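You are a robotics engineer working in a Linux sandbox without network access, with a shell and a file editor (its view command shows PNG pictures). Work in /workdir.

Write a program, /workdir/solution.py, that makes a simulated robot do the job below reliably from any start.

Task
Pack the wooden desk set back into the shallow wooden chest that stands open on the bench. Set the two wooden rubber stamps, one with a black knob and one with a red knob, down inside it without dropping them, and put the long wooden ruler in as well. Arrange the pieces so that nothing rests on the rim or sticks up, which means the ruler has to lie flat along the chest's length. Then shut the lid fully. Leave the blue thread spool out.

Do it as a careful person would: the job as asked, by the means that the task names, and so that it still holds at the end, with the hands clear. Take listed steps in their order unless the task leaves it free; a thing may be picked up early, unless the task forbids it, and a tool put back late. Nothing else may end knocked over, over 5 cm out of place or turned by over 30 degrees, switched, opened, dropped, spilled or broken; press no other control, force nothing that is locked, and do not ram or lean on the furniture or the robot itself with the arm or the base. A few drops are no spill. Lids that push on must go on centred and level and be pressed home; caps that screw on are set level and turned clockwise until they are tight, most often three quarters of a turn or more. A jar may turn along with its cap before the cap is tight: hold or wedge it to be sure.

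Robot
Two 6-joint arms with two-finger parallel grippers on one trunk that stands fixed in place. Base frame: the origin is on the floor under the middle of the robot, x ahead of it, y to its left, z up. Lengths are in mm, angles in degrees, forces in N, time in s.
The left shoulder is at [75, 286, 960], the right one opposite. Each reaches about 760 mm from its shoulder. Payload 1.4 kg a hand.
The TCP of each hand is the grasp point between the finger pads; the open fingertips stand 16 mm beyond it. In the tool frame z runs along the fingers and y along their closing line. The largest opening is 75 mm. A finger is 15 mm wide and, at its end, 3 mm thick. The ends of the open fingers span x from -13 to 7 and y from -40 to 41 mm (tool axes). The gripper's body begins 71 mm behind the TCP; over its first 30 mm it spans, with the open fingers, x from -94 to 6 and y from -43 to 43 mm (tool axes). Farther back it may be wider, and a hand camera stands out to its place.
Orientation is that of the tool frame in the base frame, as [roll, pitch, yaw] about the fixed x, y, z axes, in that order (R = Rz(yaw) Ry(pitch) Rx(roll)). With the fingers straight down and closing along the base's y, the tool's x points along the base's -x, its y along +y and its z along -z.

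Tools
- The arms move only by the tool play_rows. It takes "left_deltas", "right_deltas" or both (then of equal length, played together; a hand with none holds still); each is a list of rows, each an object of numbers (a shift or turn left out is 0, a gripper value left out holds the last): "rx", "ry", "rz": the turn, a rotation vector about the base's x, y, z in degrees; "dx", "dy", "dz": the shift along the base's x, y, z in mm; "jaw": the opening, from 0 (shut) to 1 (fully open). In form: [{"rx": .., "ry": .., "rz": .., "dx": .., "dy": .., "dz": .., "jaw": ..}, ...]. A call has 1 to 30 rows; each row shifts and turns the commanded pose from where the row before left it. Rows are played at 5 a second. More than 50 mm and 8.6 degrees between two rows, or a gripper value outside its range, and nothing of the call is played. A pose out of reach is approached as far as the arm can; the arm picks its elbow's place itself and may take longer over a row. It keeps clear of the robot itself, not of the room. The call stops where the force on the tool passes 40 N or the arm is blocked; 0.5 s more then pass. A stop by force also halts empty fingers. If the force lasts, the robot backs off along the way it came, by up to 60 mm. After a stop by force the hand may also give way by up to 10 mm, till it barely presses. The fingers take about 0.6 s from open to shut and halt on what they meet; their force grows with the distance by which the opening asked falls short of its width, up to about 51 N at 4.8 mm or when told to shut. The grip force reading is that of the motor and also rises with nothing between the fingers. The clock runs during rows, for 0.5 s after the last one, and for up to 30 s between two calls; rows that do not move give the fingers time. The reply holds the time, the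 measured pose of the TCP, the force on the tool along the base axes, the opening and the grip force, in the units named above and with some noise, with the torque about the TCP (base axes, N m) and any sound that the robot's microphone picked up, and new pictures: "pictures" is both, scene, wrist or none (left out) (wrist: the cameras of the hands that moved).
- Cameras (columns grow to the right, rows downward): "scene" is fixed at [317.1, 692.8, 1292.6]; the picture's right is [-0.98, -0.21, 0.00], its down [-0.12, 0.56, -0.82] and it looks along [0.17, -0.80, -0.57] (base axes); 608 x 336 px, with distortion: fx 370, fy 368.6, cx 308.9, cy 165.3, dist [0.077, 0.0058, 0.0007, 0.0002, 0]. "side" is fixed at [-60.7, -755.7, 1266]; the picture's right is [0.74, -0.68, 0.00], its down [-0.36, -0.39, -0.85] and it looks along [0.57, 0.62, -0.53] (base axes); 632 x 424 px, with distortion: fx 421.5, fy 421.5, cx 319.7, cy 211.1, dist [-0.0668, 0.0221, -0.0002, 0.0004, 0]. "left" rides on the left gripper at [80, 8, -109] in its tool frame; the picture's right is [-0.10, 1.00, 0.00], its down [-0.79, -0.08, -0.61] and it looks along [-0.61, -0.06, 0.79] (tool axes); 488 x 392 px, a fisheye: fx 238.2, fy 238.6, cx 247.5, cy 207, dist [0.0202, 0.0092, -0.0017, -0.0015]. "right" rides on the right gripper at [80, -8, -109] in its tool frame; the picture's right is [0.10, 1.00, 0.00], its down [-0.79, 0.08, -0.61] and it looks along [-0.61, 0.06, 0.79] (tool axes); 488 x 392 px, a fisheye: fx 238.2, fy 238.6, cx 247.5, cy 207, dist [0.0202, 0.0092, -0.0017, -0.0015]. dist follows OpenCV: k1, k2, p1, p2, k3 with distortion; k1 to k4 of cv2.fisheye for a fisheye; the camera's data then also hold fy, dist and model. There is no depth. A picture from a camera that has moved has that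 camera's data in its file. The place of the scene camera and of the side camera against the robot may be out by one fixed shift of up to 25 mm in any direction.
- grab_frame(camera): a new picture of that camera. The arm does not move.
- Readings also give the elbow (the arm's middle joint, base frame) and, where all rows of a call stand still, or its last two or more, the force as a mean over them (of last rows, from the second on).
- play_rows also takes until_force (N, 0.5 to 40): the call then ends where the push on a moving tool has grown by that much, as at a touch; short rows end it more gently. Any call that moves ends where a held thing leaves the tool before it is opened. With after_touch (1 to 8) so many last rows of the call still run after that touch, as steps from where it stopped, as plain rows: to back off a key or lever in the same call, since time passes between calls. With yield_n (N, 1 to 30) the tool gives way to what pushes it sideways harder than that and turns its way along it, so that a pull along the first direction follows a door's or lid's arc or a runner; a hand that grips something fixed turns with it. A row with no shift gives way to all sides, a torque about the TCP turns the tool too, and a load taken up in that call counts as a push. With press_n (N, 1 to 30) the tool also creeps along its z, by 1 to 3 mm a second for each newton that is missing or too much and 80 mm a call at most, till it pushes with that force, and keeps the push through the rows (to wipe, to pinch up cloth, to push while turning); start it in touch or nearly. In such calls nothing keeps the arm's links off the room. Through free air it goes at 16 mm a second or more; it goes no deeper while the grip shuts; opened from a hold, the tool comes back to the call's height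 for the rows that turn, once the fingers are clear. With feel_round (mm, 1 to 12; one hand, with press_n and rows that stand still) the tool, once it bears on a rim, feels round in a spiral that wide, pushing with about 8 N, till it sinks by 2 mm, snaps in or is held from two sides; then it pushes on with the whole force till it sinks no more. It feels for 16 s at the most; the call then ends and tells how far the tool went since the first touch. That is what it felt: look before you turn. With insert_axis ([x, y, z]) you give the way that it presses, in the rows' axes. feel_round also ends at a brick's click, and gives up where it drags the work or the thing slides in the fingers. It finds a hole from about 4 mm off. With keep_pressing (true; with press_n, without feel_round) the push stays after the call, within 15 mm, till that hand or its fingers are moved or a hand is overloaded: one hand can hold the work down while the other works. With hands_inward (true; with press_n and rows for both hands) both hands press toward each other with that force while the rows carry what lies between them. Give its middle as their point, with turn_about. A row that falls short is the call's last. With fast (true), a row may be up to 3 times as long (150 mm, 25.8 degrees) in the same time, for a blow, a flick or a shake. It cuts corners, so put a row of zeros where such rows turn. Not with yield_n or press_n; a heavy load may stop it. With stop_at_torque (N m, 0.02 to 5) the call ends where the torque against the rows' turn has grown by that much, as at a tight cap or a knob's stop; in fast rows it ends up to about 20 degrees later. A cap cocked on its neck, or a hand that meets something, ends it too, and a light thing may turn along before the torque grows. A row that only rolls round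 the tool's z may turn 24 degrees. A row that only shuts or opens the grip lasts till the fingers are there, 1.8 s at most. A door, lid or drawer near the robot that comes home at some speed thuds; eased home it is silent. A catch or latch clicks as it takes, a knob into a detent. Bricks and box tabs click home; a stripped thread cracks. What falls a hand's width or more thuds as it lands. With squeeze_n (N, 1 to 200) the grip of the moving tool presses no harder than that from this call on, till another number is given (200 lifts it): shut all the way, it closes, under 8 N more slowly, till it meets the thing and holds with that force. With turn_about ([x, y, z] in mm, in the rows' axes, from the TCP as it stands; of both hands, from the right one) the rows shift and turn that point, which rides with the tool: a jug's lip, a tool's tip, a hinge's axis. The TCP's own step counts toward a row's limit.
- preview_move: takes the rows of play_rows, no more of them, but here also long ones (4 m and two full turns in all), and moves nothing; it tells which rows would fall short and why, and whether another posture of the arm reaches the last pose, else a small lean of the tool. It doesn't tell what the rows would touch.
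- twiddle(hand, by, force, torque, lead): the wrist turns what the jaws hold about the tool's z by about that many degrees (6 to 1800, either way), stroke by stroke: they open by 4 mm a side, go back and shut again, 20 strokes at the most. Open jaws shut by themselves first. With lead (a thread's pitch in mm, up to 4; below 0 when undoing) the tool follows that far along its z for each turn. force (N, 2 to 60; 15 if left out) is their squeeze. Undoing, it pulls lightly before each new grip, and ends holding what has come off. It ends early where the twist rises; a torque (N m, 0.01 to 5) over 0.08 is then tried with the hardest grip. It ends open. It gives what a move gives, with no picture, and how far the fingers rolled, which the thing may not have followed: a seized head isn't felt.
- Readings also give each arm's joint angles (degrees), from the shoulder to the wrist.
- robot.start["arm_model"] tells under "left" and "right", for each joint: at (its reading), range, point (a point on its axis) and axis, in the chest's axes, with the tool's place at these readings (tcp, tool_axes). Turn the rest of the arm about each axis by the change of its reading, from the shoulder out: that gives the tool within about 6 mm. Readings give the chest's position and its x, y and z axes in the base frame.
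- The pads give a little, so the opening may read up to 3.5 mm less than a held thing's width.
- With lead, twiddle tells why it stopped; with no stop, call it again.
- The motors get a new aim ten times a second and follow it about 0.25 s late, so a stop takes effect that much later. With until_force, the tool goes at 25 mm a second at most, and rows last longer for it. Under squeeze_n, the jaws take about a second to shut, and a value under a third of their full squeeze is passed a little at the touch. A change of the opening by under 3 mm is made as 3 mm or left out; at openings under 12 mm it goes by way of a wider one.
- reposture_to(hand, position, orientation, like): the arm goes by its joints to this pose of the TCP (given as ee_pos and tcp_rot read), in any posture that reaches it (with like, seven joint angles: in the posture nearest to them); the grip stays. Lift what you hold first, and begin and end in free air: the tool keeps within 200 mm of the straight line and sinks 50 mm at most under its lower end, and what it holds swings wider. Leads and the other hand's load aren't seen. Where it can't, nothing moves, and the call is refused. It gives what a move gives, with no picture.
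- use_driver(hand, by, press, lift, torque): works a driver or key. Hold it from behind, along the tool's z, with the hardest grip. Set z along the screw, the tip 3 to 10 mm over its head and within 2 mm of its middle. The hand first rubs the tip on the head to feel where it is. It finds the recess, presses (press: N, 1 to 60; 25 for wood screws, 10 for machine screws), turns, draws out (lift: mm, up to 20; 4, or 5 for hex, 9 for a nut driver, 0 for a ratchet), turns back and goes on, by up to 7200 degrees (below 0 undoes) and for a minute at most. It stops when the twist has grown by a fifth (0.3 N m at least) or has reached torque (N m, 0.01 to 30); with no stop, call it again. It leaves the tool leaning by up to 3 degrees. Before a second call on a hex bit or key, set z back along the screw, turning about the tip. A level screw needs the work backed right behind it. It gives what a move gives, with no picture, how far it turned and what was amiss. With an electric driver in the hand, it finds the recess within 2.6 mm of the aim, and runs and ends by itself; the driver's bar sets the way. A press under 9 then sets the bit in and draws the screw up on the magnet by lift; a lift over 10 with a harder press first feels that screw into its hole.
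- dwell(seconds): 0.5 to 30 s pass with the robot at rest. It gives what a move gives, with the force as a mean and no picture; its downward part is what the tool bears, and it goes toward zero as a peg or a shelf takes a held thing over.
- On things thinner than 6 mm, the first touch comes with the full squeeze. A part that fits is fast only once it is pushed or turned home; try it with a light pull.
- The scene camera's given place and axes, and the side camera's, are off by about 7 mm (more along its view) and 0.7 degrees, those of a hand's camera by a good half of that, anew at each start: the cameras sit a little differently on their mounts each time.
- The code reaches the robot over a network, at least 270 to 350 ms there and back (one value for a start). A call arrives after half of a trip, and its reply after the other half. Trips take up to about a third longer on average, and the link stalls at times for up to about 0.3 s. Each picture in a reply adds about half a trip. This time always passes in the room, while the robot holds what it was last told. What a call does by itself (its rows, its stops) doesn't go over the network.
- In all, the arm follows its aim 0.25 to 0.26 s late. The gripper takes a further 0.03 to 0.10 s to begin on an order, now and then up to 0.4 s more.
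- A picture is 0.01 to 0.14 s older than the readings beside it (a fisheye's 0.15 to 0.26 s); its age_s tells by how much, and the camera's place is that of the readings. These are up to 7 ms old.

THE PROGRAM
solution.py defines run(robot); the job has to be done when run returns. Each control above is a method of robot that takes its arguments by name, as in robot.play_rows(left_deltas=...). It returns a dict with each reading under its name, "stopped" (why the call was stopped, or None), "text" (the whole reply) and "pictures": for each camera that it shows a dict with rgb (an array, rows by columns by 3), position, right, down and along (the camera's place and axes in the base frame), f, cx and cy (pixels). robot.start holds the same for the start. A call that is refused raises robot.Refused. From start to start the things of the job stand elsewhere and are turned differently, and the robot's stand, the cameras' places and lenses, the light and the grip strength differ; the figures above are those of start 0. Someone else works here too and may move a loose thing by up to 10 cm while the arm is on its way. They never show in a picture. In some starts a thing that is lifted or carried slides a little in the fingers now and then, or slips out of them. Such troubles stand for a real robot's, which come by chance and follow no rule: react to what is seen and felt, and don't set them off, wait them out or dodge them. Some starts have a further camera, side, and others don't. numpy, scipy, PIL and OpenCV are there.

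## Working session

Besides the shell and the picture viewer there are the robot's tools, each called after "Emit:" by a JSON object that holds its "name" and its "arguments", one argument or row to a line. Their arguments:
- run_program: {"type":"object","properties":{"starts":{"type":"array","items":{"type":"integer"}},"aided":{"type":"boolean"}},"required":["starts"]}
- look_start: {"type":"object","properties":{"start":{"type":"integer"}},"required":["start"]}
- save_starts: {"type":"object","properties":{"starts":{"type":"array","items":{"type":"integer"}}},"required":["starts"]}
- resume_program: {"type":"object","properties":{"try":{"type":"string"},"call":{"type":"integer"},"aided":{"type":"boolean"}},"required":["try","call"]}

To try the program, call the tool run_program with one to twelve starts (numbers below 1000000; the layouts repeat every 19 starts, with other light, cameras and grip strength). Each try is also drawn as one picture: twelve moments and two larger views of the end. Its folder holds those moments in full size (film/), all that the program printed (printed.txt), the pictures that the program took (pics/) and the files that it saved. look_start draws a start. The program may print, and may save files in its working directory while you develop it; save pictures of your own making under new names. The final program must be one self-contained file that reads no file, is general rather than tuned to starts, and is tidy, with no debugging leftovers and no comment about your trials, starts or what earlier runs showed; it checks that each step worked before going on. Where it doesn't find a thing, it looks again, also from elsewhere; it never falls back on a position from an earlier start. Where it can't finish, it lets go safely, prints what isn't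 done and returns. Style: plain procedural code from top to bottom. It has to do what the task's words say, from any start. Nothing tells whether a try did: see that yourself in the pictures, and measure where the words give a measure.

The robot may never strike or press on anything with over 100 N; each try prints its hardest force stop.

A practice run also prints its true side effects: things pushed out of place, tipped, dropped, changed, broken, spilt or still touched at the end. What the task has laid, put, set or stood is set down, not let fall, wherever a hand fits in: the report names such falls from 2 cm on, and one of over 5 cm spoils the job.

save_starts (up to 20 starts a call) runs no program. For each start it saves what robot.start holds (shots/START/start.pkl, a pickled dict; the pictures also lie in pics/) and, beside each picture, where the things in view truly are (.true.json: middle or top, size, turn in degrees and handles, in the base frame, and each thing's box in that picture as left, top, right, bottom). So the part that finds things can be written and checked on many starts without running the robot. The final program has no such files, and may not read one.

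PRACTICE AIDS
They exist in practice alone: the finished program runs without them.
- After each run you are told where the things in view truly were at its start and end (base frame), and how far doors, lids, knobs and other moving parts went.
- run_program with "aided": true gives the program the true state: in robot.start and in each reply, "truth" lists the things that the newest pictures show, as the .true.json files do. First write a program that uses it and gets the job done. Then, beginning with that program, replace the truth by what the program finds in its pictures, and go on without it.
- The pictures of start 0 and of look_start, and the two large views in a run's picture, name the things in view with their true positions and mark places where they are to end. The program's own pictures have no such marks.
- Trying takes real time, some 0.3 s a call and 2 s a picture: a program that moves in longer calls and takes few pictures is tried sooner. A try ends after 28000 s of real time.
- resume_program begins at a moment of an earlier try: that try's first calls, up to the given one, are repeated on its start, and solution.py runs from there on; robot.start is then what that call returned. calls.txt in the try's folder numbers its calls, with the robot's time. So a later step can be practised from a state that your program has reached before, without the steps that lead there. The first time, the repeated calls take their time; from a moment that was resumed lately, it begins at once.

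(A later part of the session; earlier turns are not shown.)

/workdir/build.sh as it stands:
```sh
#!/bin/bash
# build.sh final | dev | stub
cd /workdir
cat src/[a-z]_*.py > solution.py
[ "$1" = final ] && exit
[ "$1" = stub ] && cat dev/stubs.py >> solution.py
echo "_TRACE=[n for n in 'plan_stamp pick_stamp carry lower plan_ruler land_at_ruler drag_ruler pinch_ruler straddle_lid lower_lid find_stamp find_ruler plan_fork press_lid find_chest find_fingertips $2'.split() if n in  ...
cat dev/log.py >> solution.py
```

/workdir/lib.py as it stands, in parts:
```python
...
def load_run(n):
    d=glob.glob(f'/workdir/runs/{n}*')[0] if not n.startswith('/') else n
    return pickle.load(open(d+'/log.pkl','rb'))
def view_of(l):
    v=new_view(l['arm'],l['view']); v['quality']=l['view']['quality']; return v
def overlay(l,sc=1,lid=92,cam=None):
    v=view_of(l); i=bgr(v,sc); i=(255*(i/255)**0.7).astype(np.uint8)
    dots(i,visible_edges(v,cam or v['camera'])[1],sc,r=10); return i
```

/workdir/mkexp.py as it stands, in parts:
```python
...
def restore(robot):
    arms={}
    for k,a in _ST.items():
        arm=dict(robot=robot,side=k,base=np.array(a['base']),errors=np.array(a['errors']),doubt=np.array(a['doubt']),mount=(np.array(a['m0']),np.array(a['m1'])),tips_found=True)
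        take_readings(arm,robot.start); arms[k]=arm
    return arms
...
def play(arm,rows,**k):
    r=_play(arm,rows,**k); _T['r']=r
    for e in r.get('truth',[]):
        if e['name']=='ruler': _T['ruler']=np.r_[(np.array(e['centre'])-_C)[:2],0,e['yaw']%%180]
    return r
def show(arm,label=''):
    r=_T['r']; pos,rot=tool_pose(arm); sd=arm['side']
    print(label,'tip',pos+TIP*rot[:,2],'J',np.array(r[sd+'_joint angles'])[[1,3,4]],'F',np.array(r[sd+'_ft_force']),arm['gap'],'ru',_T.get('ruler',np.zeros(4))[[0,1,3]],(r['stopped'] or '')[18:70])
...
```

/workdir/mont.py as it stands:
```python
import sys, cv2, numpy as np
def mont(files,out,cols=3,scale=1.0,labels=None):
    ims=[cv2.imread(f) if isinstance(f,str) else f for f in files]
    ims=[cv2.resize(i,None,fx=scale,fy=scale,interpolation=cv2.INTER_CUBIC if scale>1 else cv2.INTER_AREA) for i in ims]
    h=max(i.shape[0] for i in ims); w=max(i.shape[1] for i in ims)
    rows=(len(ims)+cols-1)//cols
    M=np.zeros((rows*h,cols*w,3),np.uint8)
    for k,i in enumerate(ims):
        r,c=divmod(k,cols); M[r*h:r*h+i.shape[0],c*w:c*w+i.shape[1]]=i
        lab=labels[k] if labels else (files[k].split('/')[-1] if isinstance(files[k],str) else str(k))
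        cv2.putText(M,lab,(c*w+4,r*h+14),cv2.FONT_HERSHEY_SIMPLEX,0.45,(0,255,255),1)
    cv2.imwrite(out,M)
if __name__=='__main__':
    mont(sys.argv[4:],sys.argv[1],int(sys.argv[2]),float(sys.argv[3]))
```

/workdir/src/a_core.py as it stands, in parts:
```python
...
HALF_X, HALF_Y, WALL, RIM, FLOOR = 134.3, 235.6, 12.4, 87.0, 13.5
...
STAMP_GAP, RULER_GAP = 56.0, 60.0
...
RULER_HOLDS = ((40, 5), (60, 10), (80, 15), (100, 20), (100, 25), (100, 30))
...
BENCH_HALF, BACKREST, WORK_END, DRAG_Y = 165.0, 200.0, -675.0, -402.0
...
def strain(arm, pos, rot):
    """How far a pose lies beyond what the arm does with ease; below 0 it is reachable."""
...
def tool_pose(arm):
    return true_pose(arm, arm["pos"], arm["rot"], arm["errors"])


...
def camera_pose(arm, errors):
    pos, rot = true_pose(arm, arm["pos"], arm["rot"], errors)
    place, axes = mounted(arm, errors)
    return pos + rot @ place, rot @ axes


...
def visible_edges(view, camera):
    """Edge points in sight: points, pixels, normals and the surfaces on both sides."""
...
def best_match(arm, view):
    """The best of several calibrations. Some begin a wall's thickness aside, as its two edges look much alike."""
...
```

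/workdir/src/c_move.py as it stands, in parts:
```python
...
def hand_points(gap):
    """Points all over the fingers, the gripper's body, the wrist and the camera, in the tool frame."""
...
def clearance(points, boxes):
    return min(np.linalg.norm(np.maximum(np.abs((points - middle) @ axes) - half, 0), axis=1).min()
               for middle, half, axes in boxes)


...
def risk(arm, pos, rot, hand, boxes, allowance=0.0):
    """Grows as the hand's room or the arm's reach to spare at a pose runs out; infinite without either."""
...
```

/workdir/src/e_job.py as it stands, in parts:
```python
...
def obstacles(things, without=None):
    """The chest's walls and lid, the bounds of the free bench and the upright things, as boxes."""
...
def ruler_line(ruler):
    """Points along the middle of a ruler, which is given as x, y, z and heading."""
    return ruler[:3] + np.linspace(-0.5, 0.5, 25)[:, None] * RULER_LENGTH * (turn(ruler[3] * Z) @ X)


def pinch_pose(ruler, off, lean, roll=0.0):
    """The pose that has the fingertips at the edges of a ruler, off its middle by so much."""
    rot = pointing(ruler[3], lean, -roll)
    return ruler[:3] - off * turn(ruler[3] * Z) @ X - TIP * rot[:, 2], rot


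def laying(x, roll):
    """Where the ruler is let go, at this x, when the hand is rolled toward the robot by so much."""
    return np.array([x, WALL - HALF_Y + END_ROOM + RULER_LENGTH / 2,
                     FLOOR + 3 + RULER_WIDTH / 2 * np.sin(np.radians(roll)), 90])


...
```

```bash
cd /workdir && cat > t68.py <<'E'
from lib import *
ims=[]
for run,i in (('023_start144',48),('023_start144',45),('023_start132',25),('022_start125',30)):
    D=load_run(run); l=D['looks'][i]; v=view_of(l)
    b,q=best_match(l['arm'],v); cam=camera_pose(b,b['errors'])
    print(run,i,l['view']['quality'],q,len(visible_edges(v,v['camera'])[0]),len(visible_edges(v,cam)[0]),tool_pose(b)[0]-tool_pose(l['arm'])[0],l['arm']['pos'])
    ims.append(np.vstack([overlay(l),overlay(l,cam=cam)]))
cv2.imwrite('v/a.png',np.hstack(ims))
E
python3 t68.py; grep -v '    go' runs/023_start144/trace.txt | cut -c1-170 | tail -42
```

```text
023_start144 48 0.40010766215317806 0.7413148769159936 196 279 [-26.1   0.1  -7.8] [ 506.3 -314.7  626.8]
023_start144 45 0.8088086414949738 0.8093510517302208 187 188 [-0.  0.  0.] [ 512.3 -316.5  626.7]
023_start132 25 0.0 0.8436746610558328 26 31 [1.4 2.2 0.8] [ 517.8 -400.9  541.4]
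022_start125 30 0.1450312743012377 0.1450312743012377 295 295 [ 0.5  0.1 -0.1] [513.2   8.3 597.2]
[167 311.8] plan_ruler right  0 -> ([ -39.5 -403.4    0.    83.3],(100,25),-24,30) at [ -33.3 -509.9  180.9] gap 60.1
[170 318.0]   look#37 right [ -38.3 -509.    85.6] q 0.73 inn [1.7 0.2 0.3] gap 60.1 bl(50,-66,12 y-75 t0) re(63,68,12 y-46 t0) ru(-38,-398,0 y-97 t0) lid 92.0
[170 318.0] find_ruler right 1.24/0.00 [ -39.5 -403.4    0.    83.3] -> [ -37.5 -403.6    0.    83.3] 
[176 327.1]   look#38 right [ -40.1 -509.2   23.2] q 0.00 inn [-4.8  0.8 -4.4] gap 60.1 bl(50,-66,12 y-75 t0) re(63,68,12 y-46 t0) ru(-38,-398,0 y-97 t0) lid 92.0
[176 327.1] find_ruler right 0.62/0.00 [ -37.5 -403.6    0.    83.3] -> [ -20.7 -405.5    0.    83.7] 
[176 327.1] land_at_ruler right   -> False at [ -40.1 -509.2   23.2] gap 60.1
[176 327.1] pinch_ruler right  (100,25) -> False at [ -40.1 -509.2   23.2] gap 60.1
[178 332.6] STOP in row 8 (right hand): the arm was blocked; the commanded pose is now the measured bl(50,-66,12 y-75 t0) re(63,68,12 y-46 t0) ru(-38,-398,0 y-97 t0) lid 
[180 335.3]   look#39 right [ -27.7 -510.8  187.6] q 0.80 inn [ 3.3 -0.3  1.6] gap 60.1 bl(50,-66,12 y-75 t0) re(63,68,12 y-46 t0) ru(-38,-398,0 y-97 t0) lid 92.0
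[180 335.3] find_ruler right 1.22/0.00 [ -20.7 -405.5    0.    83.7] -> [ -38.8 -403.6    0.    83.3] 
[180 335.3] plan_ruler right  0 -> ([ -38.8 -403.6    0.    83.3],(100,25),-24,30) at [ -27.7 -510.8  187.6] gap 60.1
[184 342.6]   look#40 right [ -36.4 -510.4   88.2] q 0.75 inn [-0.   0.  -0.1] gap 60.1 bl(50,-66,12 y-75 t0) re(63,68,12 y-46 t0) ru(-38,-398,0 y-97 t0) lid 92.0
[184 342.6] find_ruler right 1.28/0.00 [ -38.8 -403.6    0.    83.3] -> [ -36.5 -402.9    0.    83.3] 
[191 352.6]   look#41 right [ -23.  -509.4   35.1] q 0.00 inn [12.7 -1.1  7.9] gap 60.1 bl(50,-66,12 y-75 t0) re(63,68,12 y-46 t0) ru(-38,-398,0 y-97 t0) lid 92.0
[191 352.6] find_ruler right 0.78/0.00 [ -36.5 -402.9    0.    83.3] -> [ -17.3 -405.     0.    83.7] 
[191 352.6] land_at_ruler right   -> False at [ -23.  -509.4   35.1] gap 60.1
[191 352.6] pinch_ruler right  (100,25) -> False at [ -23.  -509.4   35.1] gap 60.1
[193 358.0] STOP in row 7 (right hand): the arm was blocked; the commanded pose is now the measured bl(50,-66,12 y-75 t0) re(63,68,12 y-46 t0) ru(-38,-398,0 y-97 t0) lid 
[195 360.8]   look#42 right [ -24.5 -510.4  177. ] q 0.81 inn [ 3.3 -0.2  1.3] gap 60.1 bl(50,-66,12 y-75 t0) re(63,68,12 y-46 t0) ru(-38,-398,0 y-97 t0) lid 92.0
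[195 360.8] find_ruler right 1.26/0.00 [ -17.3 -405.     0.    83.7] -> [ -37.1 -402.9    0.    83.3] 
[195 360.8] plan_ruler right  0 -> ([ -37.1 -402.9    0.    83.3],(100,25),-24,30) at [ -24.5 -510.4  177. ] gap 60.1
[198 366.9]   look#43 right [ -31.6 -508.8   86.5] q 0.75 inn [0.7 0.2 0. ] gap 60.1 bl(50,-66,12 y-75 t0) re(63,68,12 y-46 t0) ru(-38,-398,0 y-97 t0) lid 92.0
[198 366.9] find_ruler right 1.28/0.00 [ -37.1 -402.9    0.    83.3] -> [ -36.6 -403.     0.    83.7] 
[204 375.9]   look#44 right [ -30.9 -510.4   29.3] q 0.00 inn [ 0.5 -0.1  0.5] gap 60.1 bl(50,-66,12 y-75 t0) re(63,68,12 y-46 t0) ru(-38,-398,0 y-97 t0) lid 92.0
[204 375.9] find_ruler right 0.74/0.00 [ -36.6 -403.     0.    83.7] -> [ -17.9 -405.     0.    84. ] 
[204 375.9] land_at_ruler right   -> False at [ -30.9 -510.4   29.3] gap 60.1
[204 375.9] pinch_ruler right  (100,25) -> False at [ -30.9 -510.4   29.3] gap 60.1
[206 381.4] STOP in row 8 (right hand): the arm was blocked; the commanded pose is now the measured bl(50,-66,12 y-75 t0) re(63,68,12 y-46 t0) ru(-38,-398,0 y-97 t0) lid 
[208 384.1]   look#45 right [ -29.1 -511.1  178.6] q 0.81 inn [ 3.3 -0.4  1.8] gap 60.1 bl(50,-66,12 y-75 t0) re(63,68,12 y-46 t0) ru(-38,-398,0 y-97 t0) lid 92.0
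[208 384.1] find_ruler right 1.22/0.00 [ -17.9 -405.     0.    84. ] -> [ -37.2 -403.     0.    83.3] 
[208 384.1] plan_ruler right  0 -> ([ -37.2 -403.     0.    83.3],(100,25),-24,30) at [ -29.1 -511.1  178.6] gap 60.1
[211 390.4]   look#46 right [ -33.8 -510.5   87.5] q 0.73 inn [ 1.1  0.5 -0.1] gap 60.1 bl(50,-66,12 y-75 t0) re(63,68,12 y-46 t0) ru(-38,-398,0 y-97 t0) lid 92.0
[211 390.4] find_ruler right 1.22/0.00 [ -37.2 -403.     0.    83.3] -> [ -35.5 -403.2    0.    83.3] 
[218 400.4]   look#47 right [ -33.4 -509.8   27.8] q 0.00 inn [13.1 -2.4  9.5] gap 60.1 bl(50,-66,12 y-75 t0) re(63,68,12 y-46 t0) ru(-38,-398,0 y-97 t0) lid 92.0
[218 400.4] find_ruler right 0.66/0.00 [ -35.5 -403.2    0.    83.3] -> [ -12.9 -405.7    0.    83.7] 
[218 400.4] land_at_ruler right   -> False at [ -33.4 -509.8   27.8] gap 60.1
[218 400.4] pinch_ruler right  (100,25) -> False at [ -33.4 -509.8   27.8] gap 60.1
[220 406.1] STOP in row 8 (right hand): the arm was blocked; the commanded pose is now the measured bl(50,-66,12 y-75 t0) re(63,68,12 y-46 t0) ru(-38,-398,0 y-97 t0) lid 
[222 408.8]   look#48 right [ -35.2 -509.3  178.4] q 0.40 inn [-0.5  0.1 -0. ] gap 60.1 bl(50,-66,12 y-75 t0) re(63,68,12 y-46 t0) ru(-38,-398,0 y-97 t0) lid 92.0
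[222 408.8] find_ruler right 1.32/0.00 [ -12.9 -405.7    0.    83.7] -> [   4.7 -396.5    0.    83. ] 
[222 408.8] plan_ruler right  0 -> None at [ -35.2 -509.3  178.4] gap 60.1
[223 414.3] END bl(50,-66,12 y-75 t0) re(63,68,12 y-46 t0) ru(-38,-398,0 y-97 t0) lid 92.0
```

View /workdir/v/a.png

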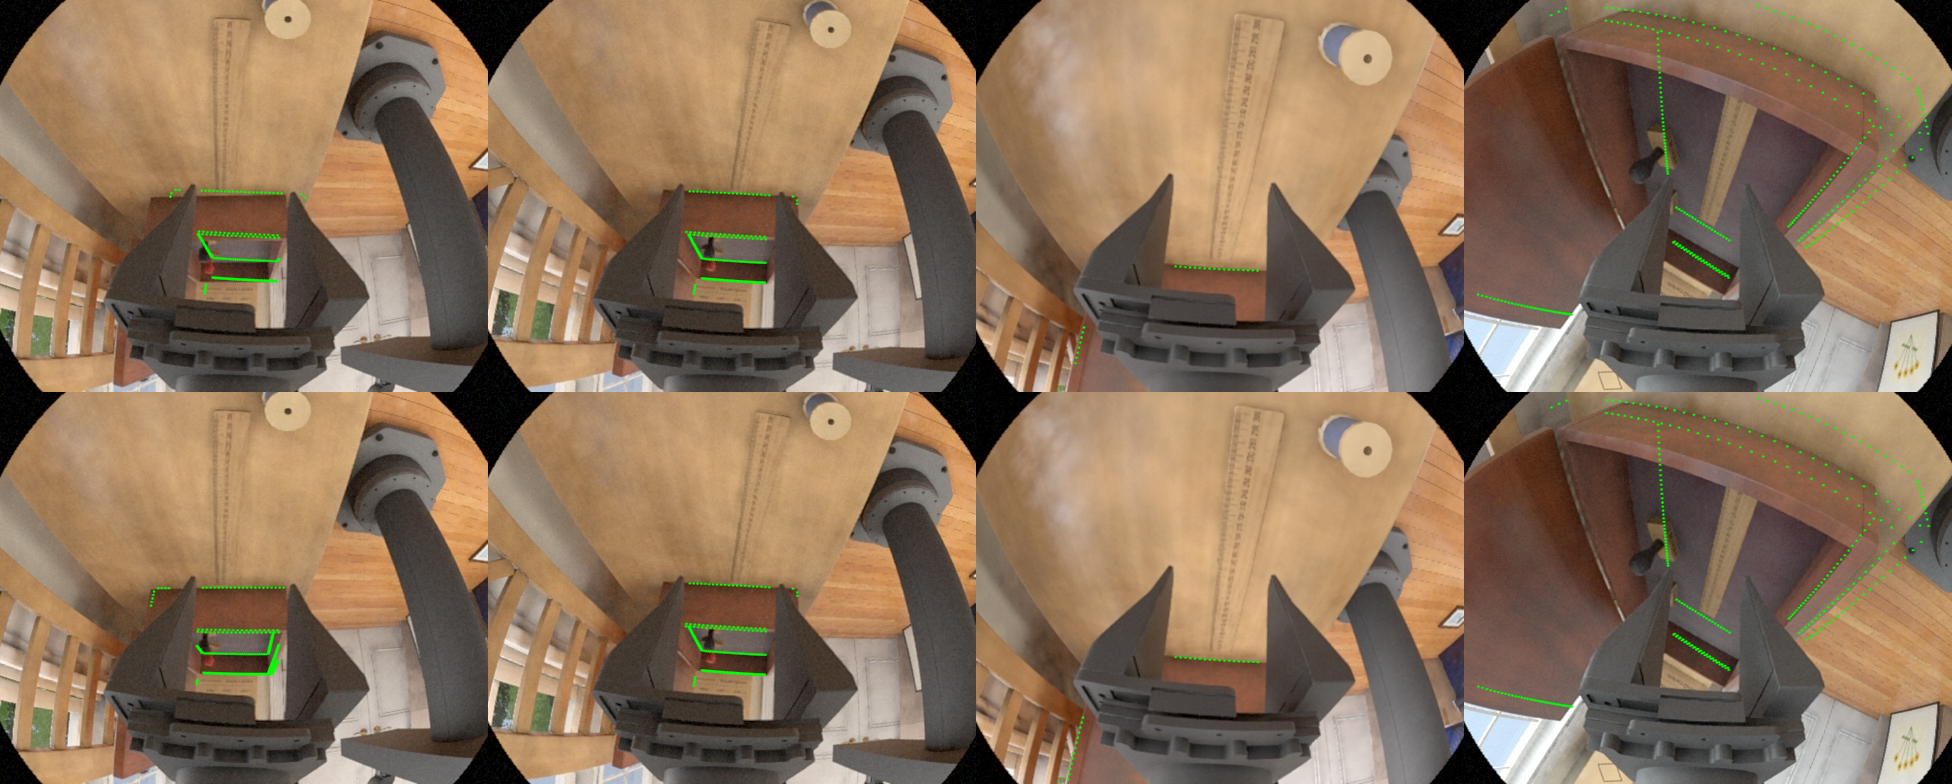

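```bash
cd /workdir && cat t64.py; python3 - <<'E'
from lib import *
D=load_run('023_start144')
for i in range(204,224):
    n,k,r=D['log'][i-1]; rows=k.get('right_deltas') or []
    s=np.sum([[x.get(c,0) for c in('dx','dy','dz','rx','ry','rz')] for x in rows],0) if rows else 0
    print(i,r['t'],len(rows),s,np.array(r['right_ee_pos']),np.array(r['right_joint angles']),np.array(r['right_ft_force']),(r['stopped'] or '')[:50])
D=load_run('022_start125'); n0=D['looks'][30]['n']
for i in range(n0-8,n0+3):
    n,k,r=D['log'][i-1]; rows=k.get('right_deltas') or []
    s=np.sum([[x.get(c,0) for c in('dx','dy','dz','rx','ry','rz')] for x in rows],0) if rows else 0
    print(i,r['t'],len(rows),s,np.array(r['right_ee_pos']),np.array(r['right_joint angles']),np.array(r['right_ft_force']),(r['stopped'] or '')[:50])
print(D['log'][n0-1][2]['text'])
E
sed -n 200,226p runs/023_start144/calls.txt | cut -c1-120
```

```text
from lib import *
# commanded minus measured pose, accumulated
D=load_run(sys.argv[1]); L=D['log']; a,b=int(sys.argv[2]),int(sys.argv[3]); S={}
for j,(nm,k,r) in enumerate(L):
    for side in('left','right'):
        pos=np.array(r[side+'_ee_pos']); rot=Rotation.from_euler('xyz',r[side+'_tcp_rot'],degrees=True).as_matrix()
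        rows=k.get(side+'_deltas')
        if side not in S:
            if rows is None: S[side]=[pos,rot]
            else: S[side]=[pos,rot]; continue
        if rows is None: continue
        for x in rows:
            S[side][0]=S[side][0]+[x.get(q,0) for q in('dx','dy','dz')]; S[side][1]=turn([x.get(q,0) for q in('rx','ry','rz')])@S[side][1]
        arm=dict([l for l in D['looks'] if l['arm']['side']==side][-1]['arm'])
        if a<=j+1<=b: print(j+1,side[0],S[side][0]-pos,turn_vector(S[side][1]@rot.T),'stretch cmd %.1f meas %.1f'%(posture(arm,*S[side])[1],posture(arm,pos,rot)[1]),(r['stopped'] or '')[20:50],[l[:150] for l in r['text'].split('\n') if 'reach' in l])
        if r['stopped']: S[side]=[pos,rot]
204 375.9 1 [0. 0. 0. 0. 0. 0.] [ 510.4 -315.8  478. ] [ -5.3 110.7   0.   28.4  46.3  66.4 -89.8] [-5.5  0.5  4.3] 
205 378.5 3 [0 0 0 0 0 0] [ 510.5 -315.8  478. ] [ -5.3 110.7   0.   28.4  46.3  66.4 -89.8] [-4.6  1.1  3.6] 
206 381.4 8 [  0.   -0.  145.6   0.   -0.    0. ] [ 514.2 -317.5  629.5] [ -5.5  74.3   0.   68.5  41.1  66.4 -89.9] [-7.7  2.4  4.4] stopped in row 8 (right hand): the arm was blocked
207 383.1 4 [0. 0. 0. 0. 0. 0.] [ 509.  -316.1  625.1] [ -5.4  74.9   0.   68.4  41.6  66.4 -89.8] [-7.8  0.8  2.6] 
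208 384.1 1 [0. 0. 0. 0. 0. 0.] [ 512.3 -316.5  626.7] [ -5.4  74.9   0.   68.   41.6  66.4 -89.9] [-7.4  1.5  3.5] 
209 387.4 2 [0 0 0 0 0 0] [ 512.4 -316.6  626.6] [ -5.4  74.9   0.   67.9  41.6  66.4 -89.8] [-6.1  0.7  3.1] 
210 389.4 5 [ -5.6   1.8 -91.9   0.3   1.6  -0.3] [ 506.7 -316.3  536.7] [ -5.5  93.6   0.   50.7  42.3  66.4 -89.7] [-6.6  2.   5.5] 
211 390.4 1 [0. 0. 0. 0. 0. 0.] [ 507.8 -315.9  536.5] [ -5.4  93.6   0.   50.7  42.1  66.4 -89.6] [-1.8  0.3  1.1] 
212 393.6 4 [  0.4   0.9 -59.6   0.1  -0.5  -0.2] [ 500.1 -314.3  469.9] [ -5.4 112.9   0.   26.   48.1  66.2 -89.6] [-1.5 -0.1  2.7] 
213 394.7 1 [ 8.1 -0.7  7.  -0.2 -1.  -0.1] [ 501.  -314.1  469.5] [ -5.3 112.9   0.   26.1  47.6  66.2 -89.1] [ 7.5 -1.  -7.7] 
214 395.8 1 [ 7.2 -0.9  7.4 -0.1 -0.9  0.2] [ 513.9 -315.   479.6] [ -5.3 111.2   0.   26.9  46.8  66.2 -89.3] [ 4.3 -1.3 -6.1] 
215 396.8 1 [-5.7 -0.  -2.7  0.1  1.   0.1] [ 521.9 -316.5  486.8] [ -5.4 110.6   0.   26.   47.3  66.2 -89.3] [ 1.7 -0.9  1.5] 
216 398.1 2 [-13.7   1.5  -9.9   0.2   1.9   0.2] [ 502.6 -313.9  473.8] [ -5.3 111.7   0.   27.5  47.4  66.2 -89.3] [-4.2  0.1  3.7] 
217 399.3 1 [ 5.6 -1.1  3.1 -0.1 -0.8  0.1] [ 494.9 -312.8  468.2] [ -5.2 113.9   0.   24.5  49.7  66.1 -89.5] [ 4.9 -1.6 -6.4] 
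218 400.4 1 [0. 0. 0. 0. 0. 0.] [ 507.9 -315.2  476.7] [ -5.4 111.8   0.   26.3  47.8  66.1 -89.5] [-4.6  0.7  2.2] 
219 403.1 3 [0 0 0 0 0 0] [ 508.  -315.2  476.7] [ -5.4 111.8   0.   26.3  47.8  66.1 -89.5] [-3.6  1.1  4. ] 
220 406.1 8 [  0.1  -0.  147.1   0.   -0.    0. ] [ 515.7 -315.8  632. ] [ -5.4  73.7   0.   69.   40.5  66.2 -89.6] [-6.6  0.6  3.9] stopped in row 8 (right hand): the arm was blocked
221 407.7 4 [0. 0. 0. 0. 0. 0.] [ 506.8 -314.8  626.8] [ -5.4  74.3   0.   69.2  41.5  66.2 -89.6] [-7.   1.2  2.9] 
222 408.8 1 [0. 0. 0. 0. 0. 0.] [ 506.3 -314.7  626.8] [ -5.4  74.3   0.   69.3  41.5  66.2 -89.6] [-7.5  1.7  3.2] 
223 414.3 13 [-226.5  -15.2  353.3  -21.7   15.4  -81.8] [ 277.4 -328.5  971.1] [ -6.6  -1.3   0.  108.   74.   89.2  -7.2] [-2.3  0.4 -3.7] 
148 263.9 2 [ -0.5   1.2 -37.3  -0.1   0.3  -0.2] [521.3  40.4 581.6] [ 40.   87.7   0.   58.4   3.3  89.5 -56.8] [-7.4 -5.9  6.2] 
149 264.9 1 [0. 0. 0. 0. 0. 0.] [521.4  40.4 581.8] [ 39.9  87.7   0.   58.4   3.3  89.5 -56.8] [-3.2 -3.9  3.6] 
150 267.0 4 [  1.    1.4 -47.3   0.7  -0.8   0.3] [526.9  45.4 536.1] [ 40.   99.3   0.   45.2   3.1  89.5 -56.7] [-2.2 -1.7  3.2] 
151 268.0 1 [-4.5 -3.6 -1.6 -0.4  0.5  0.4] [521.9  39.7 530.9] [ 39.9  98.9   0.   47.5   1.9  89.5 -57. ] [-7.1 -5.7  5.5] 
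152 269.8 5 [  0.  -22.1 -42.7   0.3   0.3   0.2] [519.9  18.3 488.9] [ 38.  106.7   0.   41.5   0.5  88.1 -58.8] [-8.4 -5.9  8.7] 
153 271.6 5 [  2.   -0.8 -16.6   0.4  -0.2  -0.2] [522.1  17.3 472.9] [ 37.8 113.    0.   32.    3.4  88.1 -58.8] [1.6 3.1 0. ] 
154 273.2 3 [0 0 0 0 0 0] [522.8  17.9 472.5] [ 37.7 113.    0.   32.5   2.5  87.9 -58.8] [ 0.8  1.6 -0.9] 
155 275.4 7 [ -0.2  -0.2 138.9   0.   -0.    0. ] [517.3  12.2 599.6] [ 37.6  79.6   0.   73.4  -4.9  87.9 -58.9] [ 2.7  0.9 -5. ] 
156 276.4 1 [0. 0. 0. 0. 0. 0.] [513.2   8.3 597.2] [ 37.6  79.5   0.   73.9  -4.1  87.9 -58.9] [-2.9 -1.3 -1.1] 
157 278.9 1 [-0.1 -0.  14.6  0.  -0.   0. ] [522.7  15.8 620.5] [ 37.5  76.7   0.   74.1  -3.2  87.9 -58.9] [ 3.   2.6 -2.7] 
158 282.3 13 [ -39.9 -229.6   43.7   -1.8   35.6  -82.2] [ 479.2 -215.   664.2] [12.1 71.6  0.  66.  44.4 91.2 -1.5] [-6.6 -0.9  1. ] 
t: 276.4
left_ee_pos: [285.0, 328.7, 984.8]
left_tcp_rot: [-179.7, 0.3, -179.9]
left_ft_force: [0.9, -0.4, 0.4]
left_mean force: [0.8, -0.52, -0.08]
left_wrist_torque: [0.0, 0.0, 0.03]
left_finger_gap: 56.2
left_grasp_force: 0.0
left_joint angles: [-6.3, -0.6, 0.0, 104.1, 76.3, 89.7, -6.2]
left_elbow: [77.0, 301.8, 1223.9]
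right_ee_pos: [513.2, 8.3, 597.2]
right_tcp_rot: [-153.8, 16.9, -79.0]
right_ft_force: [-2.9, -1.3, -1.1]
right_mean force: [-1.86, -1.39, -2.0]
right_wrist_torque: [-0.03, -0.13, 0.0]
right_finger_gap: 44.0
right_grasp_force: 0.0
right_joint angles: [37.6, 79.5, 0.0, 73.9, -4.1, 87.9, -58.9]
right_elbow: [282.0, -130.0, 1008.0]
right joints allow a turn about the tool's z of: [180.0, -50.0]
chest position: [0.1, -0.0, 960.0]
chest axes: [[1.0, 0.0, 0.0], [0.0, 1.0, 0.0], [0.0, 0.0, 1.0]]
200 370.9 s play_rows
201 371.9 s play_rows
202 373.5 s play_rows
203 374.8 s play_rows
204 375.9 s play_rows
205 378.5 s play_rows
206 381.4 s play_rows
207 383.1 s play_rows
208 384.1 s play_rows
209 387.4 s play_rows
210 389.4 s play_rows
211 390.4 s play_rows
212 393.6 s play_rows
213 394.7 s play_rows
214 395.8 s play_rows
215 396.8 s play_rows
216 398.1 s play_rows
217 399.3 s play_rows
218 400.4 s play_rows
219 403.1 s play_rows
220 406.1 s play_rows
221 407.7 s play_rows
222 408.8 s play_rows
223 414.3 s play_rows
```

```bash
cd /workdir && cat > x2.py <<'E'
def poll(arm,n):
    out=[]
    for i in range(n):
        r=arm['robot'].grab_frame(camera='right'); p=r['pictures']['right']
        out.append((r.get('t'),np.array(p['position'])))
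    for t,p in out: print('     ',t,p-out[-1][1])
def run(robot):
    arm=restore(robot)['right']; play(arm,[{"dx":0.}]); show(arm,'start')
    for d in (8,-8):
        r=play(arm,[{"dx":float(d),"dz":0.8*d}]); print('step',d,r['t'],arm['pos']); poll(arm,6)
        r=play(arm,[{"dx":0.}]); print('after',r['t'],arm['pos'])
    r=play(arm,[{"dz":18.}]*8); print('rise',r['t'],arm['pos'],r['stopped']); poll(arm,10)
    r=play(arm,[{"dx":0.}]); print('after',r['t'],arm['pos'])
E
python3 mkexp.py 023_start144 219 x2.py
```

```text
(no output)
```

Emit:
{"name": "resume_program", "arguments": {
  "try": "023_start144",
  "call": 219,
  "aided": true
}}

```text
start 144: the program ran to its end; ended at 427 s after 30 calls; force stops 0; side effects: none; picture: runs/024_start144/film.png
truly, at the start (base frame, mm): rubber stamp middle [440.0, -140.0, 492.0], turned -90.0 degrees; silverware chest top [540.0, 185.0, 468.0], turned -90.0 degrees; rubber stamp middle [440.0, -260.0, 492.0], turned -90.0 degrees; ruler middle [540.0, -240.0, 456.0], turned -90.0 degrees; silverware chest lid middle [693.0, 185.0, 681.0], turned to 92.0 degrees (shut 0.0, open 92.0)
truly, at the end (base frame, mm): rubber stamp middle [590.0, 119.0, 504.0], turned -75.0 degrees; silverware chest top [540.0, 185.0, 468.0], turned -90.0 degrees; rubber stamp middle [603.0, 253.0, 504.0], turned -46.0 degrees; ruler middle [502.0, -213.0, 456.0], turned -97.0 degrees; silverware chest lid middle [693.0, 185.0, 681.0], turned to 92.0 degrees (shut 0.0, open 92.0); thread spool middle [440.0, -380.0, 477.0], turned -90.0 degrees; picture frame middle [528.0, -565.0, 594.0], turned -87.0 degrees; picture frame middle [526.0, -568.0, 658.0], turned -94.0 degrees; picture frame middle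 [510.0, -571.0, 571.0], turned -92.0 degrees; picture frame middle [518.0, -578.0, 614.0], turned -95.0 degrees; picture frame middle [524.0, -588.0, 635.0], turned -84.0 degrees; picture frame middle [518.0, -577.0, 550.0], turned -89.0 degrees; picture frame middle [513.0, -571.0, 530.0], turned -91.0 degrees; picture frame middle [512.0, -573.0, 507.0], turned -88.0 degrees; picture frame middle [513.0, -574.0, 486.0], turned -90.0 degrees; picture frame middle [520.0, -572.0, 466.0], turned -90.0 degrees
truly, parts that move: silverware chest lid turns from 0 (shut) to 92 (open) degrees: 92 at the start, 92 to 92 on the way, 92 at the end
start tip [ -32.6 -502.5   13.4] J [111.9  26.3  47.8] F [-3.8  1.   2.3] 60.1 ru [ -38. -398.   83.] 
step 8 405.3 [ 506.6 -314.2  478.3]
      None [-5.1  0.5 -3.6]
      None [ 2.4 -0.3  1.1]
      None [ 0.   0.  -0.1]
      None [0. 0. 0.]
      None [0. 0. 0.]
      None [0. 0. 0.]
after 409.6 [ 500.8 -313.5  472.5]
step -8 410.6 [ 505.6 -315.2  473.5]
      None [-0.1  0.  -0.1]
      None [0. 0. 0.]
      None [0.1 0.  0.1]
      None [0.1 0.  0. ]
      None [0.1 0.  0. ]
      None [0. 0. 0.]
after 414.9 [ 515.2 -315.7  482. ]
rise 417.9 [ 501.5 -315.   620.1] stopped in row 8 (right hand): the arm was blocked; the commanded pose is now the measured one
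      None [-3.3  0.3 -1.3]
      None [-3.2  0.3 -1.4]
      None [-3.   0.3 -1.4]
      None [-0.3  0.  -0.1]
      None [-0.2  0.  -0.1]
      None [-0.2  0.  -0.1]
      None [-0.1  0.  -0.1]
      None [-0.1  0.  -0.1]
      None [-0.1  0.   0. ]
      None [0. 0. 0.]
after 426.6 [ 508.1 -315.4  622.2]
```

```bash
cd /workdir && cat > x2.py <<'E'
def poll(arm,n):
    out=[]
    for i in range(n):
        r=arm['robot'].grab_frame(camera='right'); p=r['pictures']['right']
        rot=np.array([p['right'],p['down'],p['along']]).T@arm['mount'][1].T
        out.append((np.array(p['position'])-rot@arm['mount'][0])[0])
    print('     polls x',np.array(out))
def run(robot):
    arm=restore(robot)['right']; play(arm,[{"dx":0.}]); show(arm,'start')
    for d,n in ((8,1),(-8,1),(8,5),(-8,5),(8,5),(-8,10),(8,10),(-8,3)):
        r=play(arm,[{"dx":d/n,"dz":0.8*d/n}]*n); print('step',d,n,r['t'],arm['pos'],r['right_joint angles'],r['right_ft_force']); poll(arm,4)
        r=play(arm,[{"dx":0.}]); print('     after',r['t'],arm['pos'],r['right_joint angles'],r['right_ft_force'])
    s=(1-np.cos(np.linspace(0,np.pi,13)))/2*144
    r=play(arm,[{"dz":float(x)} for x in np.diff(s)]); print('rise',r['t'],arm['pos'],r['stopped']); poll(arm,5)
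    r=play(arm,[{"dx":0.}]); print('after',r['t'],arm['pos'])
E
python3 mkexp.py 023_start144 219 x2.py
```

```text
(no output)
```

Emit:
{"name": "resume_program", "arguments": {
  "try": "023_start144",
  "call": 219,
  "aided": true
}}

```text
start 144: the program ran to its end; ended at 455 s after 57 calls; force stops 0; side effects: none; picture: runs/025_start144/film.png
truly, at the start (base frame, mm): rubber stamp middle [440.0, -140.0, 492.0], turned -90.0 degrees; silverware chest top [540.0, 185.0, 468.0], turned -90.0 degrees; rubber stamp middle [440.0, -260.0, 492.0], turned -90.0 degrees; ruler middle [540.0, -240.0, 456.0], turned -90.0 degrees; silverware chest lid middle [693.0, 185.0, 681.0], turned to 92.0 degrees (shut 0.0, open 92.0)
truly, at the end (base frame, mm): rubber stamp middle [590.0, 119.0, 504.0], turned -75.0 degrees; silverware chest top [540.0, 185.0, 468.0], turned -90.0 degrees; rubber stamp middle [603.0, 253.0, 504.0], turned -46.0 degrees; ruler middle [502.0, -213.0, 456.0], turned -97.0 degrees; silverware chest lid middle [693.0, 185.0, 681.0], turned to 92.0 degrees (shut 0.0, open 92.0); thread spool middle [440.0, -380.0, 477.0], turned -90.0 degrees; picture frame middle [528.0, -565.0, 594.0], turned -87.0 degrees; picture frame middle [526.0, -568.0, 658.0], turned -94.0 degrees; picture frame middle [510.0, -571.0, 571.0], turned -92.0 degrees; picture frame middle [518.0, -578.0, 614.0], turned -95.0 degrees; picture frame middle [513.0, -571.0, 530.0], turned -91.0 degrees; picture frame middle [518.0, -577.0, 550.0], turned -89.0 degrees; picture frame middle [524.0, -588.0, 635.0], turned -84.0 degrees; picture frame middle [512.0, -573.0, 507.0], turned -88.0 degrees; picture frame middle [513.0,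 -574.0, 486.0], turned -90.0 degrees; picture frame middle [520.0, -572.0, 466.0], turned -90.0 degrees
truly, parts that move: silverware chest lid turns from 0 (shut) to 92 (open) degrees: 92 at the start, 92 to 92 on the way, 92 at the end
start tip [ -32.6 -502.5   13.4] J [111.9  26.3  47.8] F [-3.8  1.   2.3] 60.1 ru [ -38. -398.   83.] 
step 8 1 405.3 [ 504.  -313.8  475.4] [-5.3, 116.8, 0.0, 16.4, 54.3, 66.2, -89.4] [1.2, 0.9, -2.8]
     polls x [497.  502.7 499.6 499.6]
     after 408.5 [ 501.  -313.4  471.9] [-5.3, 116.9, 0.0, 17.1, 53.7, 66.2, -89.4] [0.2, 0.6, -2.6]
step -8 1 409.5 [ 502.5 -314.6  470.8] [-5.4, 115.2, 0.0, 20.9, 51.0, 66.1, -89.5] [3.9, -0.1, -4.5]
     polls x [498.5 498.5 498.5 498.5]
     after 412.7 [ 499.8 -314.2  469.2] [-5.4, 115.2, 0.0, 21.4, 50.8, 66.2, -89.5] [3.6, -0.8, -3.6]
step 8 5 414.8 [ 515.8 -314.8  485.9] [-5.2, 114.5, 0.0, 18.2, 53.2, 66.2, -89.4] [-1.2, -0.3, 1.4]
     polls x [513.9 513.7 513.7 513.6]
     after 418.1 [ 514.7 -315.1  485. ] [-5.3, 115.1, 0.0, 17.1, 53.8, 66.2, -89.4] [1.0, -0.5, -0.3]
step -8 5 419.9 [ 514.7 -315.7  481.2] [-5.4, 110.9, 0.0, 27.1, 46.9, 66.2, -89.5] [-5.7, 1.1, 3.8]
     polls x [512.6 508.6 512.1 512.1]
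     after 423.3 [ 513.3 -315.5  481.8] [-5.4, 111.0, 0.0, 26.7, 47.7, 66.2, -89.5] [-4.8, 0.6, 5.2]
step 8 5 425.2 [ 517.1 -315.4  483. ] [-5.3, 115.8, 0.0, 16.3, 53.3, 66.2, -89.4] [0.7, -0.1, -2.4]
     polls x [514.4 512.2 512.2 512.2]
     after 428.4 [ 513.4 -314.9  481.3] [-5.3, 115.8, 0.0, 16.8, 53.5, 66.2, -89.4] [1.2, 0.1, -0.4]
step -8 10 431.3 [ 515.1 -316.   482.8] [-5.4, 110.4, 0.0, 27.8, 46.8, 66.2, -89.5] [-8.0, 0.8, 6.5]
     polls x [510.3 513.4 513.3 513.3]
     after 434.6 [ 514.4 -316.2  483.5] [-5.4, 110.6, 0.0, 27.2, 47.5, 66.2, -89.5] [-6.5, 0.4, 5.0]
step 8 10 437.4 [ 520.2 -315.6  484.9] [-5.3, 115.3, 0.0, 16.7, 52.9, 66.2, -89.4] [0.5, 0.7, -1.2]
     polls x [518.6 518.5 518.5 518.4]
     after 440.8 [ 519.3 -315.4  485.1] [-5.3, 115.3, 0.0, 16.7, 53.1, 66.2, -89.4] [1.0, -0.6, 0.0]
step -8 3 442.2 [ 510.9 -315.5  478.4] [-5.4, 111.2, 0.0, 27.3, 47.0, 66.2, -89.5] [-1.4, 0.7, 0.7]
     polls x [520.4 505.3 506.8 510.3]
     after 445.6 [ 511.4 -315.5  481.2] [-5.4, 110.7, 0.0, 27.6, 47.3, 66.2, -89.5] [-5.7, 1.2, 4.7]
rise 449.3 [ 500.8 -315.   616.4] stopped in row 12 (right hand): the arm was blocked; the commanded pose is now the measured one
     polls x [503.1 503.4 503.4 503.5 503.5]
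after 454.9 [ 504.9 -315.5  617.9]
```

```bash
cd /workdir && grep -E 'plan_ruler|drag_ruler|pinch_ruler' runs/023_start144/trace.txt runs/02[23]_start125/trace.txt runs/023_start131/trace.txt runs/023_start135/trace.txt runs/022_start124/trace.txt| cut -c10-170 | grep -v '023_start144.*pinch' | head -50; cat > t69.py <<'E'
from lib import *
D=load_run(sys.argv[1]); arm=[l for l in D['looks'] if l['arm']['side']=='right'][-3]['arm']
print(arm['errors'])
things=dict(black=np.array([55,-70,FLOOR]),red=np.array([55,70,FLOOR]),spool=np.array([-100,-567,0.]))
boxes=obstacles(things); hand=hand_points(RULER_GAP); narrow=hand_points(44)
for hold in RULER_HOLDS:
    pr=min((risk(arm, *pinch_pose(laying(x, roll), *hold, roll), narrow, boxes) + roll / 15 + x / 50,x, roll) for x in range(-60, -15, 4) for roll in range(0, 31, 5))
    print(hold,'put',pr, 'strain %.0f'%strain(arm,*pinch_pose(laying(*pr[1:]), *hold, pr[2])))
    for h in (90,82):
        row=[]
        for x in range(-70,-19,10):
            g=np.array([x,DRAG_Y,0,h]); p,R=pinch_pose(g,*hold)
            row.append('%d: s%3.0f c%3.0f r%3.0f'%(x,strain(arm,p,R),clearance(p+hand@R.T,boxes),clearance(ruler_line(g),boxes[4:])-17))
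        print('    ',h,' | '.join(row))
E
python3 t69.py 023_start144
```

```text
start144/trace.txt:[93 172.8] plan_ruler right  0 -> ([ -40. -402.    0.   82.],(100,25),-24,30) at [-257.2 -521.   531.5] gap 56.5
start144/trace.txt:[105 199.0] drag_ruler right  [ -40. -402.    0.   82.] -> None at [ -11.8 -404.6   28.9] gap 75.0
start144/trace.txt:[110 208.3] plan_ruler right  1 -> ([ -40. -402.    0.   82.],(100,25),-24,30) at [ -55.  -397.   222.3] gap 75.0
start144/trace.txt:[122 230.4] drag_ruler right  [ -40. -402.    0.   82.] -> None at [ -39.5 -400.8   30. ] gap 75.0
start144/trace.txt:[125 235.4] plan_ruler right  2 -> ([ -38.8 -403.1    0.    83.7],(100,25),-24,30) at [ -32.3 -399.7  177.7] gap 75.0
start144/trace.txt:[134 253.2] pinch_ruler right  (100,25) -> False at [ -33.5 -509.5   26.8] gap 60.1
start144/trace.txt:[138 261.5] plan_ruler right  0 -> ([ -40.8 -405.     0.    83.3],(100,25),-24,30) at [ -43.1 -509.7  166.7] gap 60.1
start144/trace.txt:[150 279.7] pinch_ruler right  (100,25) -> False at [ -31.2 -512.4   31. ] gap 60.1
start144/trace.txt:[154 288.3] plan_ruler right  0 -> ([ -39.4 -403.3    0.    83.3],(100,25),-24,30) at [ -35.3 -512.1  167.9] gap 60.1
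start144/trace.txt:[163 303.5] pinch_ruler right  (100,25) -> False at [ -35.2 -510.1   27.7] gap 60.1
start144/trace.txt:[167 311.8] plan_ruler right  0 -> ([ -39.5 -403.4    0.    83.3],(100,25),-24,30) at [ -33.3 -509.9  180.9] gap 60.1
start144/trace.txt:[176 327.1] pinch_ruler right  (100,25) -> False at [ -40.1 -509.2   23.2] gap 60.1
start144/trace.txt:[180 335.3] plan_ruler right  0 -> ([ -38.8 -403.6    0.    83.3],(100,25),-24,30) at [ -27.7 -510.8  187.6] gap 60.1
start144/trace.txt:[191 352.6] pinch_ruler right  (100,25) -> False at [ -23.  -509.4   35.1] gap 60.1
start144/trace.txt:[195 360.8] plan_ruler right  0 -> ([ -37.1 -402.9    0.    83.3],(100,25),-24,30) at [ -24.5 -510.4  177. ] gap 60.1
start144/trace.txt:[204 375.9] pinch_ruler right  (100,25) -> False at [ -30.9 -510.4   29.3] gap 60.1
start144/trace.txt:[208 384.1] plan_ruler right  0 -> ([ -37.2 -403.     0.    83.3],(100,25),-24,30) at [ -29.1 -511.1  178.6] gap 60.1
start144/trace.txt:[218 400.4] pinch_ruler right  (100,25) -> False at [ -33.4 -509.8   27.8] gap 60.1
start144/trace.txt:[222 408.8] plan_ruler right  0 -> None at [ -35.2 -509.3  178.4] gap 60.1
start125/trace.txt:[94 165.9] plan_ruler right  0 -> ([ -35. -402.    0.   82.],(100,25),-24,30) at [-262.9 -524.3  529.9] gap 55.9
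start125/trace.txt:[106 190.9] drag_ruler right  [ -35. -402.    0.   82.] -> None at [ -22.4 -400.    20.3] gap 74.7
start125/trace.txt:[109 195.8] plan_ruler right  1 -> ([ -35. -402.    0.   82.],(100,25),-24,30) at [ -13.4 -396.   179.8] gap 74.7
start125/trace.txt:[124 220.2] drag_ruler right  [ -35. -402.    0.   82.] -> None at [ -12.8 -401.6   22. ] gap 74.7
start125/trace.txt:[127 225.0] plan_ruler right  2 -> ([ -43.7 -411.1    0.    83. ],(100,25),-24,30) at [  -8.8 -400.   172.6] gap 74.7
start125/trace.txt:[144 255.5] pinch_ruler right  (100,25) -> True at [ -56.4 -516.5   11.4] gap 32.9
start125/trace.txt:[107 180.3] plan_ruler right  0 -> ([ -40. -402.    0.   82.],(100,25),-24,30) at [-261.7 -520.4  532.6] gap 56.2
start125/trace.txt:[118 203.9] drag_ruler right  [ -40. -402.    0.   82.] -> None at [ -11.9 -402.9   31.3] gap 75.1
start125/trace.txt:[123 212.9] plan_ruler right  1 -> ([ -40. -402.    0.   82.],(100,25),-24,30) at [ -55.9 -396.5  222.7] gap 75.1
start125/trace.txt:[134 233.3] drag_ruler right  [ -40. -402.    0.   82.] -> None at [ -36.4 -402.7   30.6] gap 75.1
start125/trace.txt:[137 238.1] plan_ruler right  2 -> ([ -34.9 -405.6    0.    84. ],(100,25),-24,30) at [ -30.9 -400.2  177.9] gap 75.1
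start125/trace.txt:[151 261.5] pinch_ruler right  (100,25) -> False at [ -28.4 -512.1   36.2] gap 61.4
start125/trace.txt:[155 268.2] plan_ruler right  0 -> ([ -45. -402.    0.   82.],(100,25),-24,30) at [ -45.4 -511.9  160.5] gap 61.4
start125/trace.txt:[168 293.3] drag_ruler right  [ -45. -402.    0.   82.] -> None at [ -18.4 -405.5   29.7] gap 75.1
start125/trace.txt:[171 298.1] plan_ruler right  1 -> ([ -45. -402.    0.   82.],(100,25),-24,30) at [  -8.  -403.1  178.4] gap 75.1
start125/trace.txt:[183 318.8] drag_ruler right  [ -45. -402.    0.   82.] -> None at [ -17.  -404.5   28.2] gap 75.1
start125/trace.txt:[186 323.6] plan_ruler right  2 -> ([ -48.  -405.6    0.    82.3],(100,25),-24,30) at [  -4.5 -402.6  178.7] gap 75.1
start125/trace.txt:[204 353.8] pinch_ruler right  (100,25) -> True at [ -57.3 -510.6   16.8] gap 32.9
start131/trace.txt:[96 177.0] plan_ruler right  0 -> ([ -35. -402.    0.   90.],(100,20),-20,25) at [-256.4 -518.8  529.2] gap 56.0
start131/trace.txt:[114 210.4] drag_ruler right  [ -35. -402.    0.   90.] -> None at [   3.2 -398.7   40.7] gap 75.0
start131/trace.txt:[117 215.2] plan_ruler right  1 -> ([ -30. -415.    0.   90.],(100,20),-20,25) at [  12.4 -396.2  176.4] gap 75.0
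start131/trace.txt:[128 238.1] pinch_ruler right  (100,20) -> True at [ -28.7 -532.1   22.8] gap 32.8
start135/trace.txt:[114 214.9] plan_ruler right  0 -> ([ -45. -402.    0.   90.],(100,20),-20,25) at [-257.9 -517.7  527.3] gap 56.1
start135/trace.txt:[130 247.0] drag_ruler right  [ -45. -402.    0.   90.] -> None at [ -10.  -400.1   35.6] gap 75.0
start135/trace.txt:[133 251.9] plan_ruler right  1 -> ([ -43. -407.    0.   90.],(100,20),-20,25) at [  -2.3 -398.2  177.6] gap 75.0
start135/trace.txt:[144 276.0] pinch_ruler right  (100,20) -> True at [ -37.8 -518.4   22.4] gap 33.0
start124/trace.txt:[97 176.3] plan_ruler right  0 -> ([ -40. -402.    0.   90.],(100,20),-20,25) at [-255.9 -515.1  527.2] gap 56.2
start124/trace.txt:[113 207.8] drag_ruler right  [ -40. -402.    0.   90.] -> None at [ -16.7 -397.8   33.2] gap 74.9
start124/trace.txt:[116 212.8] plan_ruler right  1 -> ([ -47.1 -417.     0.    89.7],(100,20),-20,25) at [  -9.4 -395.9  176.5] gap 74.9
start124/trace.txt:[126 234.9] pinch_ruler right  (100,20) -> True at [ -53.6 -524.2   16.6] gap 32.7
[   0.3    0.     0.8   -7.4   -1.2    1.2 -566.7 -198.  -445.1    5.3    3.     1.6    0.2    0.1   -0.1]
(40, 5) put (inf, -60, 0) strain 139
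     90 -70: s -7 c 64 r -4 | -60: s  1 c 64 r  6 | -50: s  9 c 65 r 16 | -40: s 17 c 66 r 26 | -30: s 26 c 69 r 36 | -20: s 34 c 74 r 46
     82 -70: s -9 c 64 r-17 | -60: s -1 c 64 r-16 | -50: s  7 c 64 r -6 | -40: s 15 c 64 r  4 | -30: s 24 c 64 r 14 | -20: s 32 c 66 r 24
(60, 10) put (inf, -60, 0) strain 112
     90 -70: s-13 c 54 r -4 | -60: s -5 c 54 r  6 | -50: s  4 c 54 r 16 | -40: s 12 c 56 r 26 | -30: s 21 c 60 r 36 | -20: s 29 c 65 r 46
     82 -70: s-20 c 54 r-17 | -60: s-12 c 54 r-16 | -50: s -3 c 54 r -6 | -40: s  5 c 54 r  4 | -30: s 13 c 54 r 14 | -20: s 22 c 55 r 24
(80, 15) put (inf, -60, 0) strain 87
     90 -70: s-14 c 47 r -4 | -60: s -6 c 47 r  6 | -50: s  2 c 47 r 16 | -40: s 11 c 47 r 26 | -30: s 19 c 47 r 36 | -20: s 28 c 48 r 46
     82 -70: s-27 c 48 r-17 | -60: s-18 c 48 r-16 | -50: s-10 c 48 r -6 | -40: s -1 c 48 r  4 | -30: s  7 c 48 r 14 | -20: s 15 c 48 r 24
(100, 20) put (inf, -60, 0) strain 65
     90 -70: s-12 c 21 r -4 | -60: s -3 c 21 r  6 | -50: s  5 c 21 r 16 | -40: s 13 c 21 r 26 | -30: s 22 c 21 r 36 | -20: s 31 c 21 r 46
     82 -70: s-29 c 19 r-17 | -60: s-21 c 19 r-16 | -50: s-12 c 19 r -6 | -40: s -4 c 19 r  4 | -30: s  4 c 19 r 14 | -20: s 13 c 19 r 24
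(100, 25) put (np.float64(22.121075628527063), -24, 30) strain 7
     90 -70: s -8 c 12 r -4 | -60: s  0 c 12 r  6 | -50: s  9 c 12 r 16 | -40: s 17 c 12 r 26 | -30: s 25 c 12 r 36 | -20: s 34 c 12 r 46
     82 -70: s-28 c 11 r-17 | -60: s-20 c 11 r-16 | -50: s-11 c 11 r -6 | -40: s -3 c 11 r  4 | -30: s  5 c 11 r 14 | -20: s 13 c 11 r 24
(100, 30) put (np.float64(17.7817733051424), -32, 25) strain 3
     90 -70: s -2 c  4 r -4 | -60: s  6 c  4 r  6 | -50: s 14 c  4 r 16 | -40: s 22 c  4 r 26 | -30: s 31 c  4 r 36 | -20: s 39 c  4 r 46
     82 -70: s-25 c  3 r-17 | -60: s-17 c  3 r-16 | -50: s -9 c  3 r -6 | -40: s -1 c  3 r  4 | -30: s  8 c  3 r 14 | -20: s 16 c  3 r 24
```

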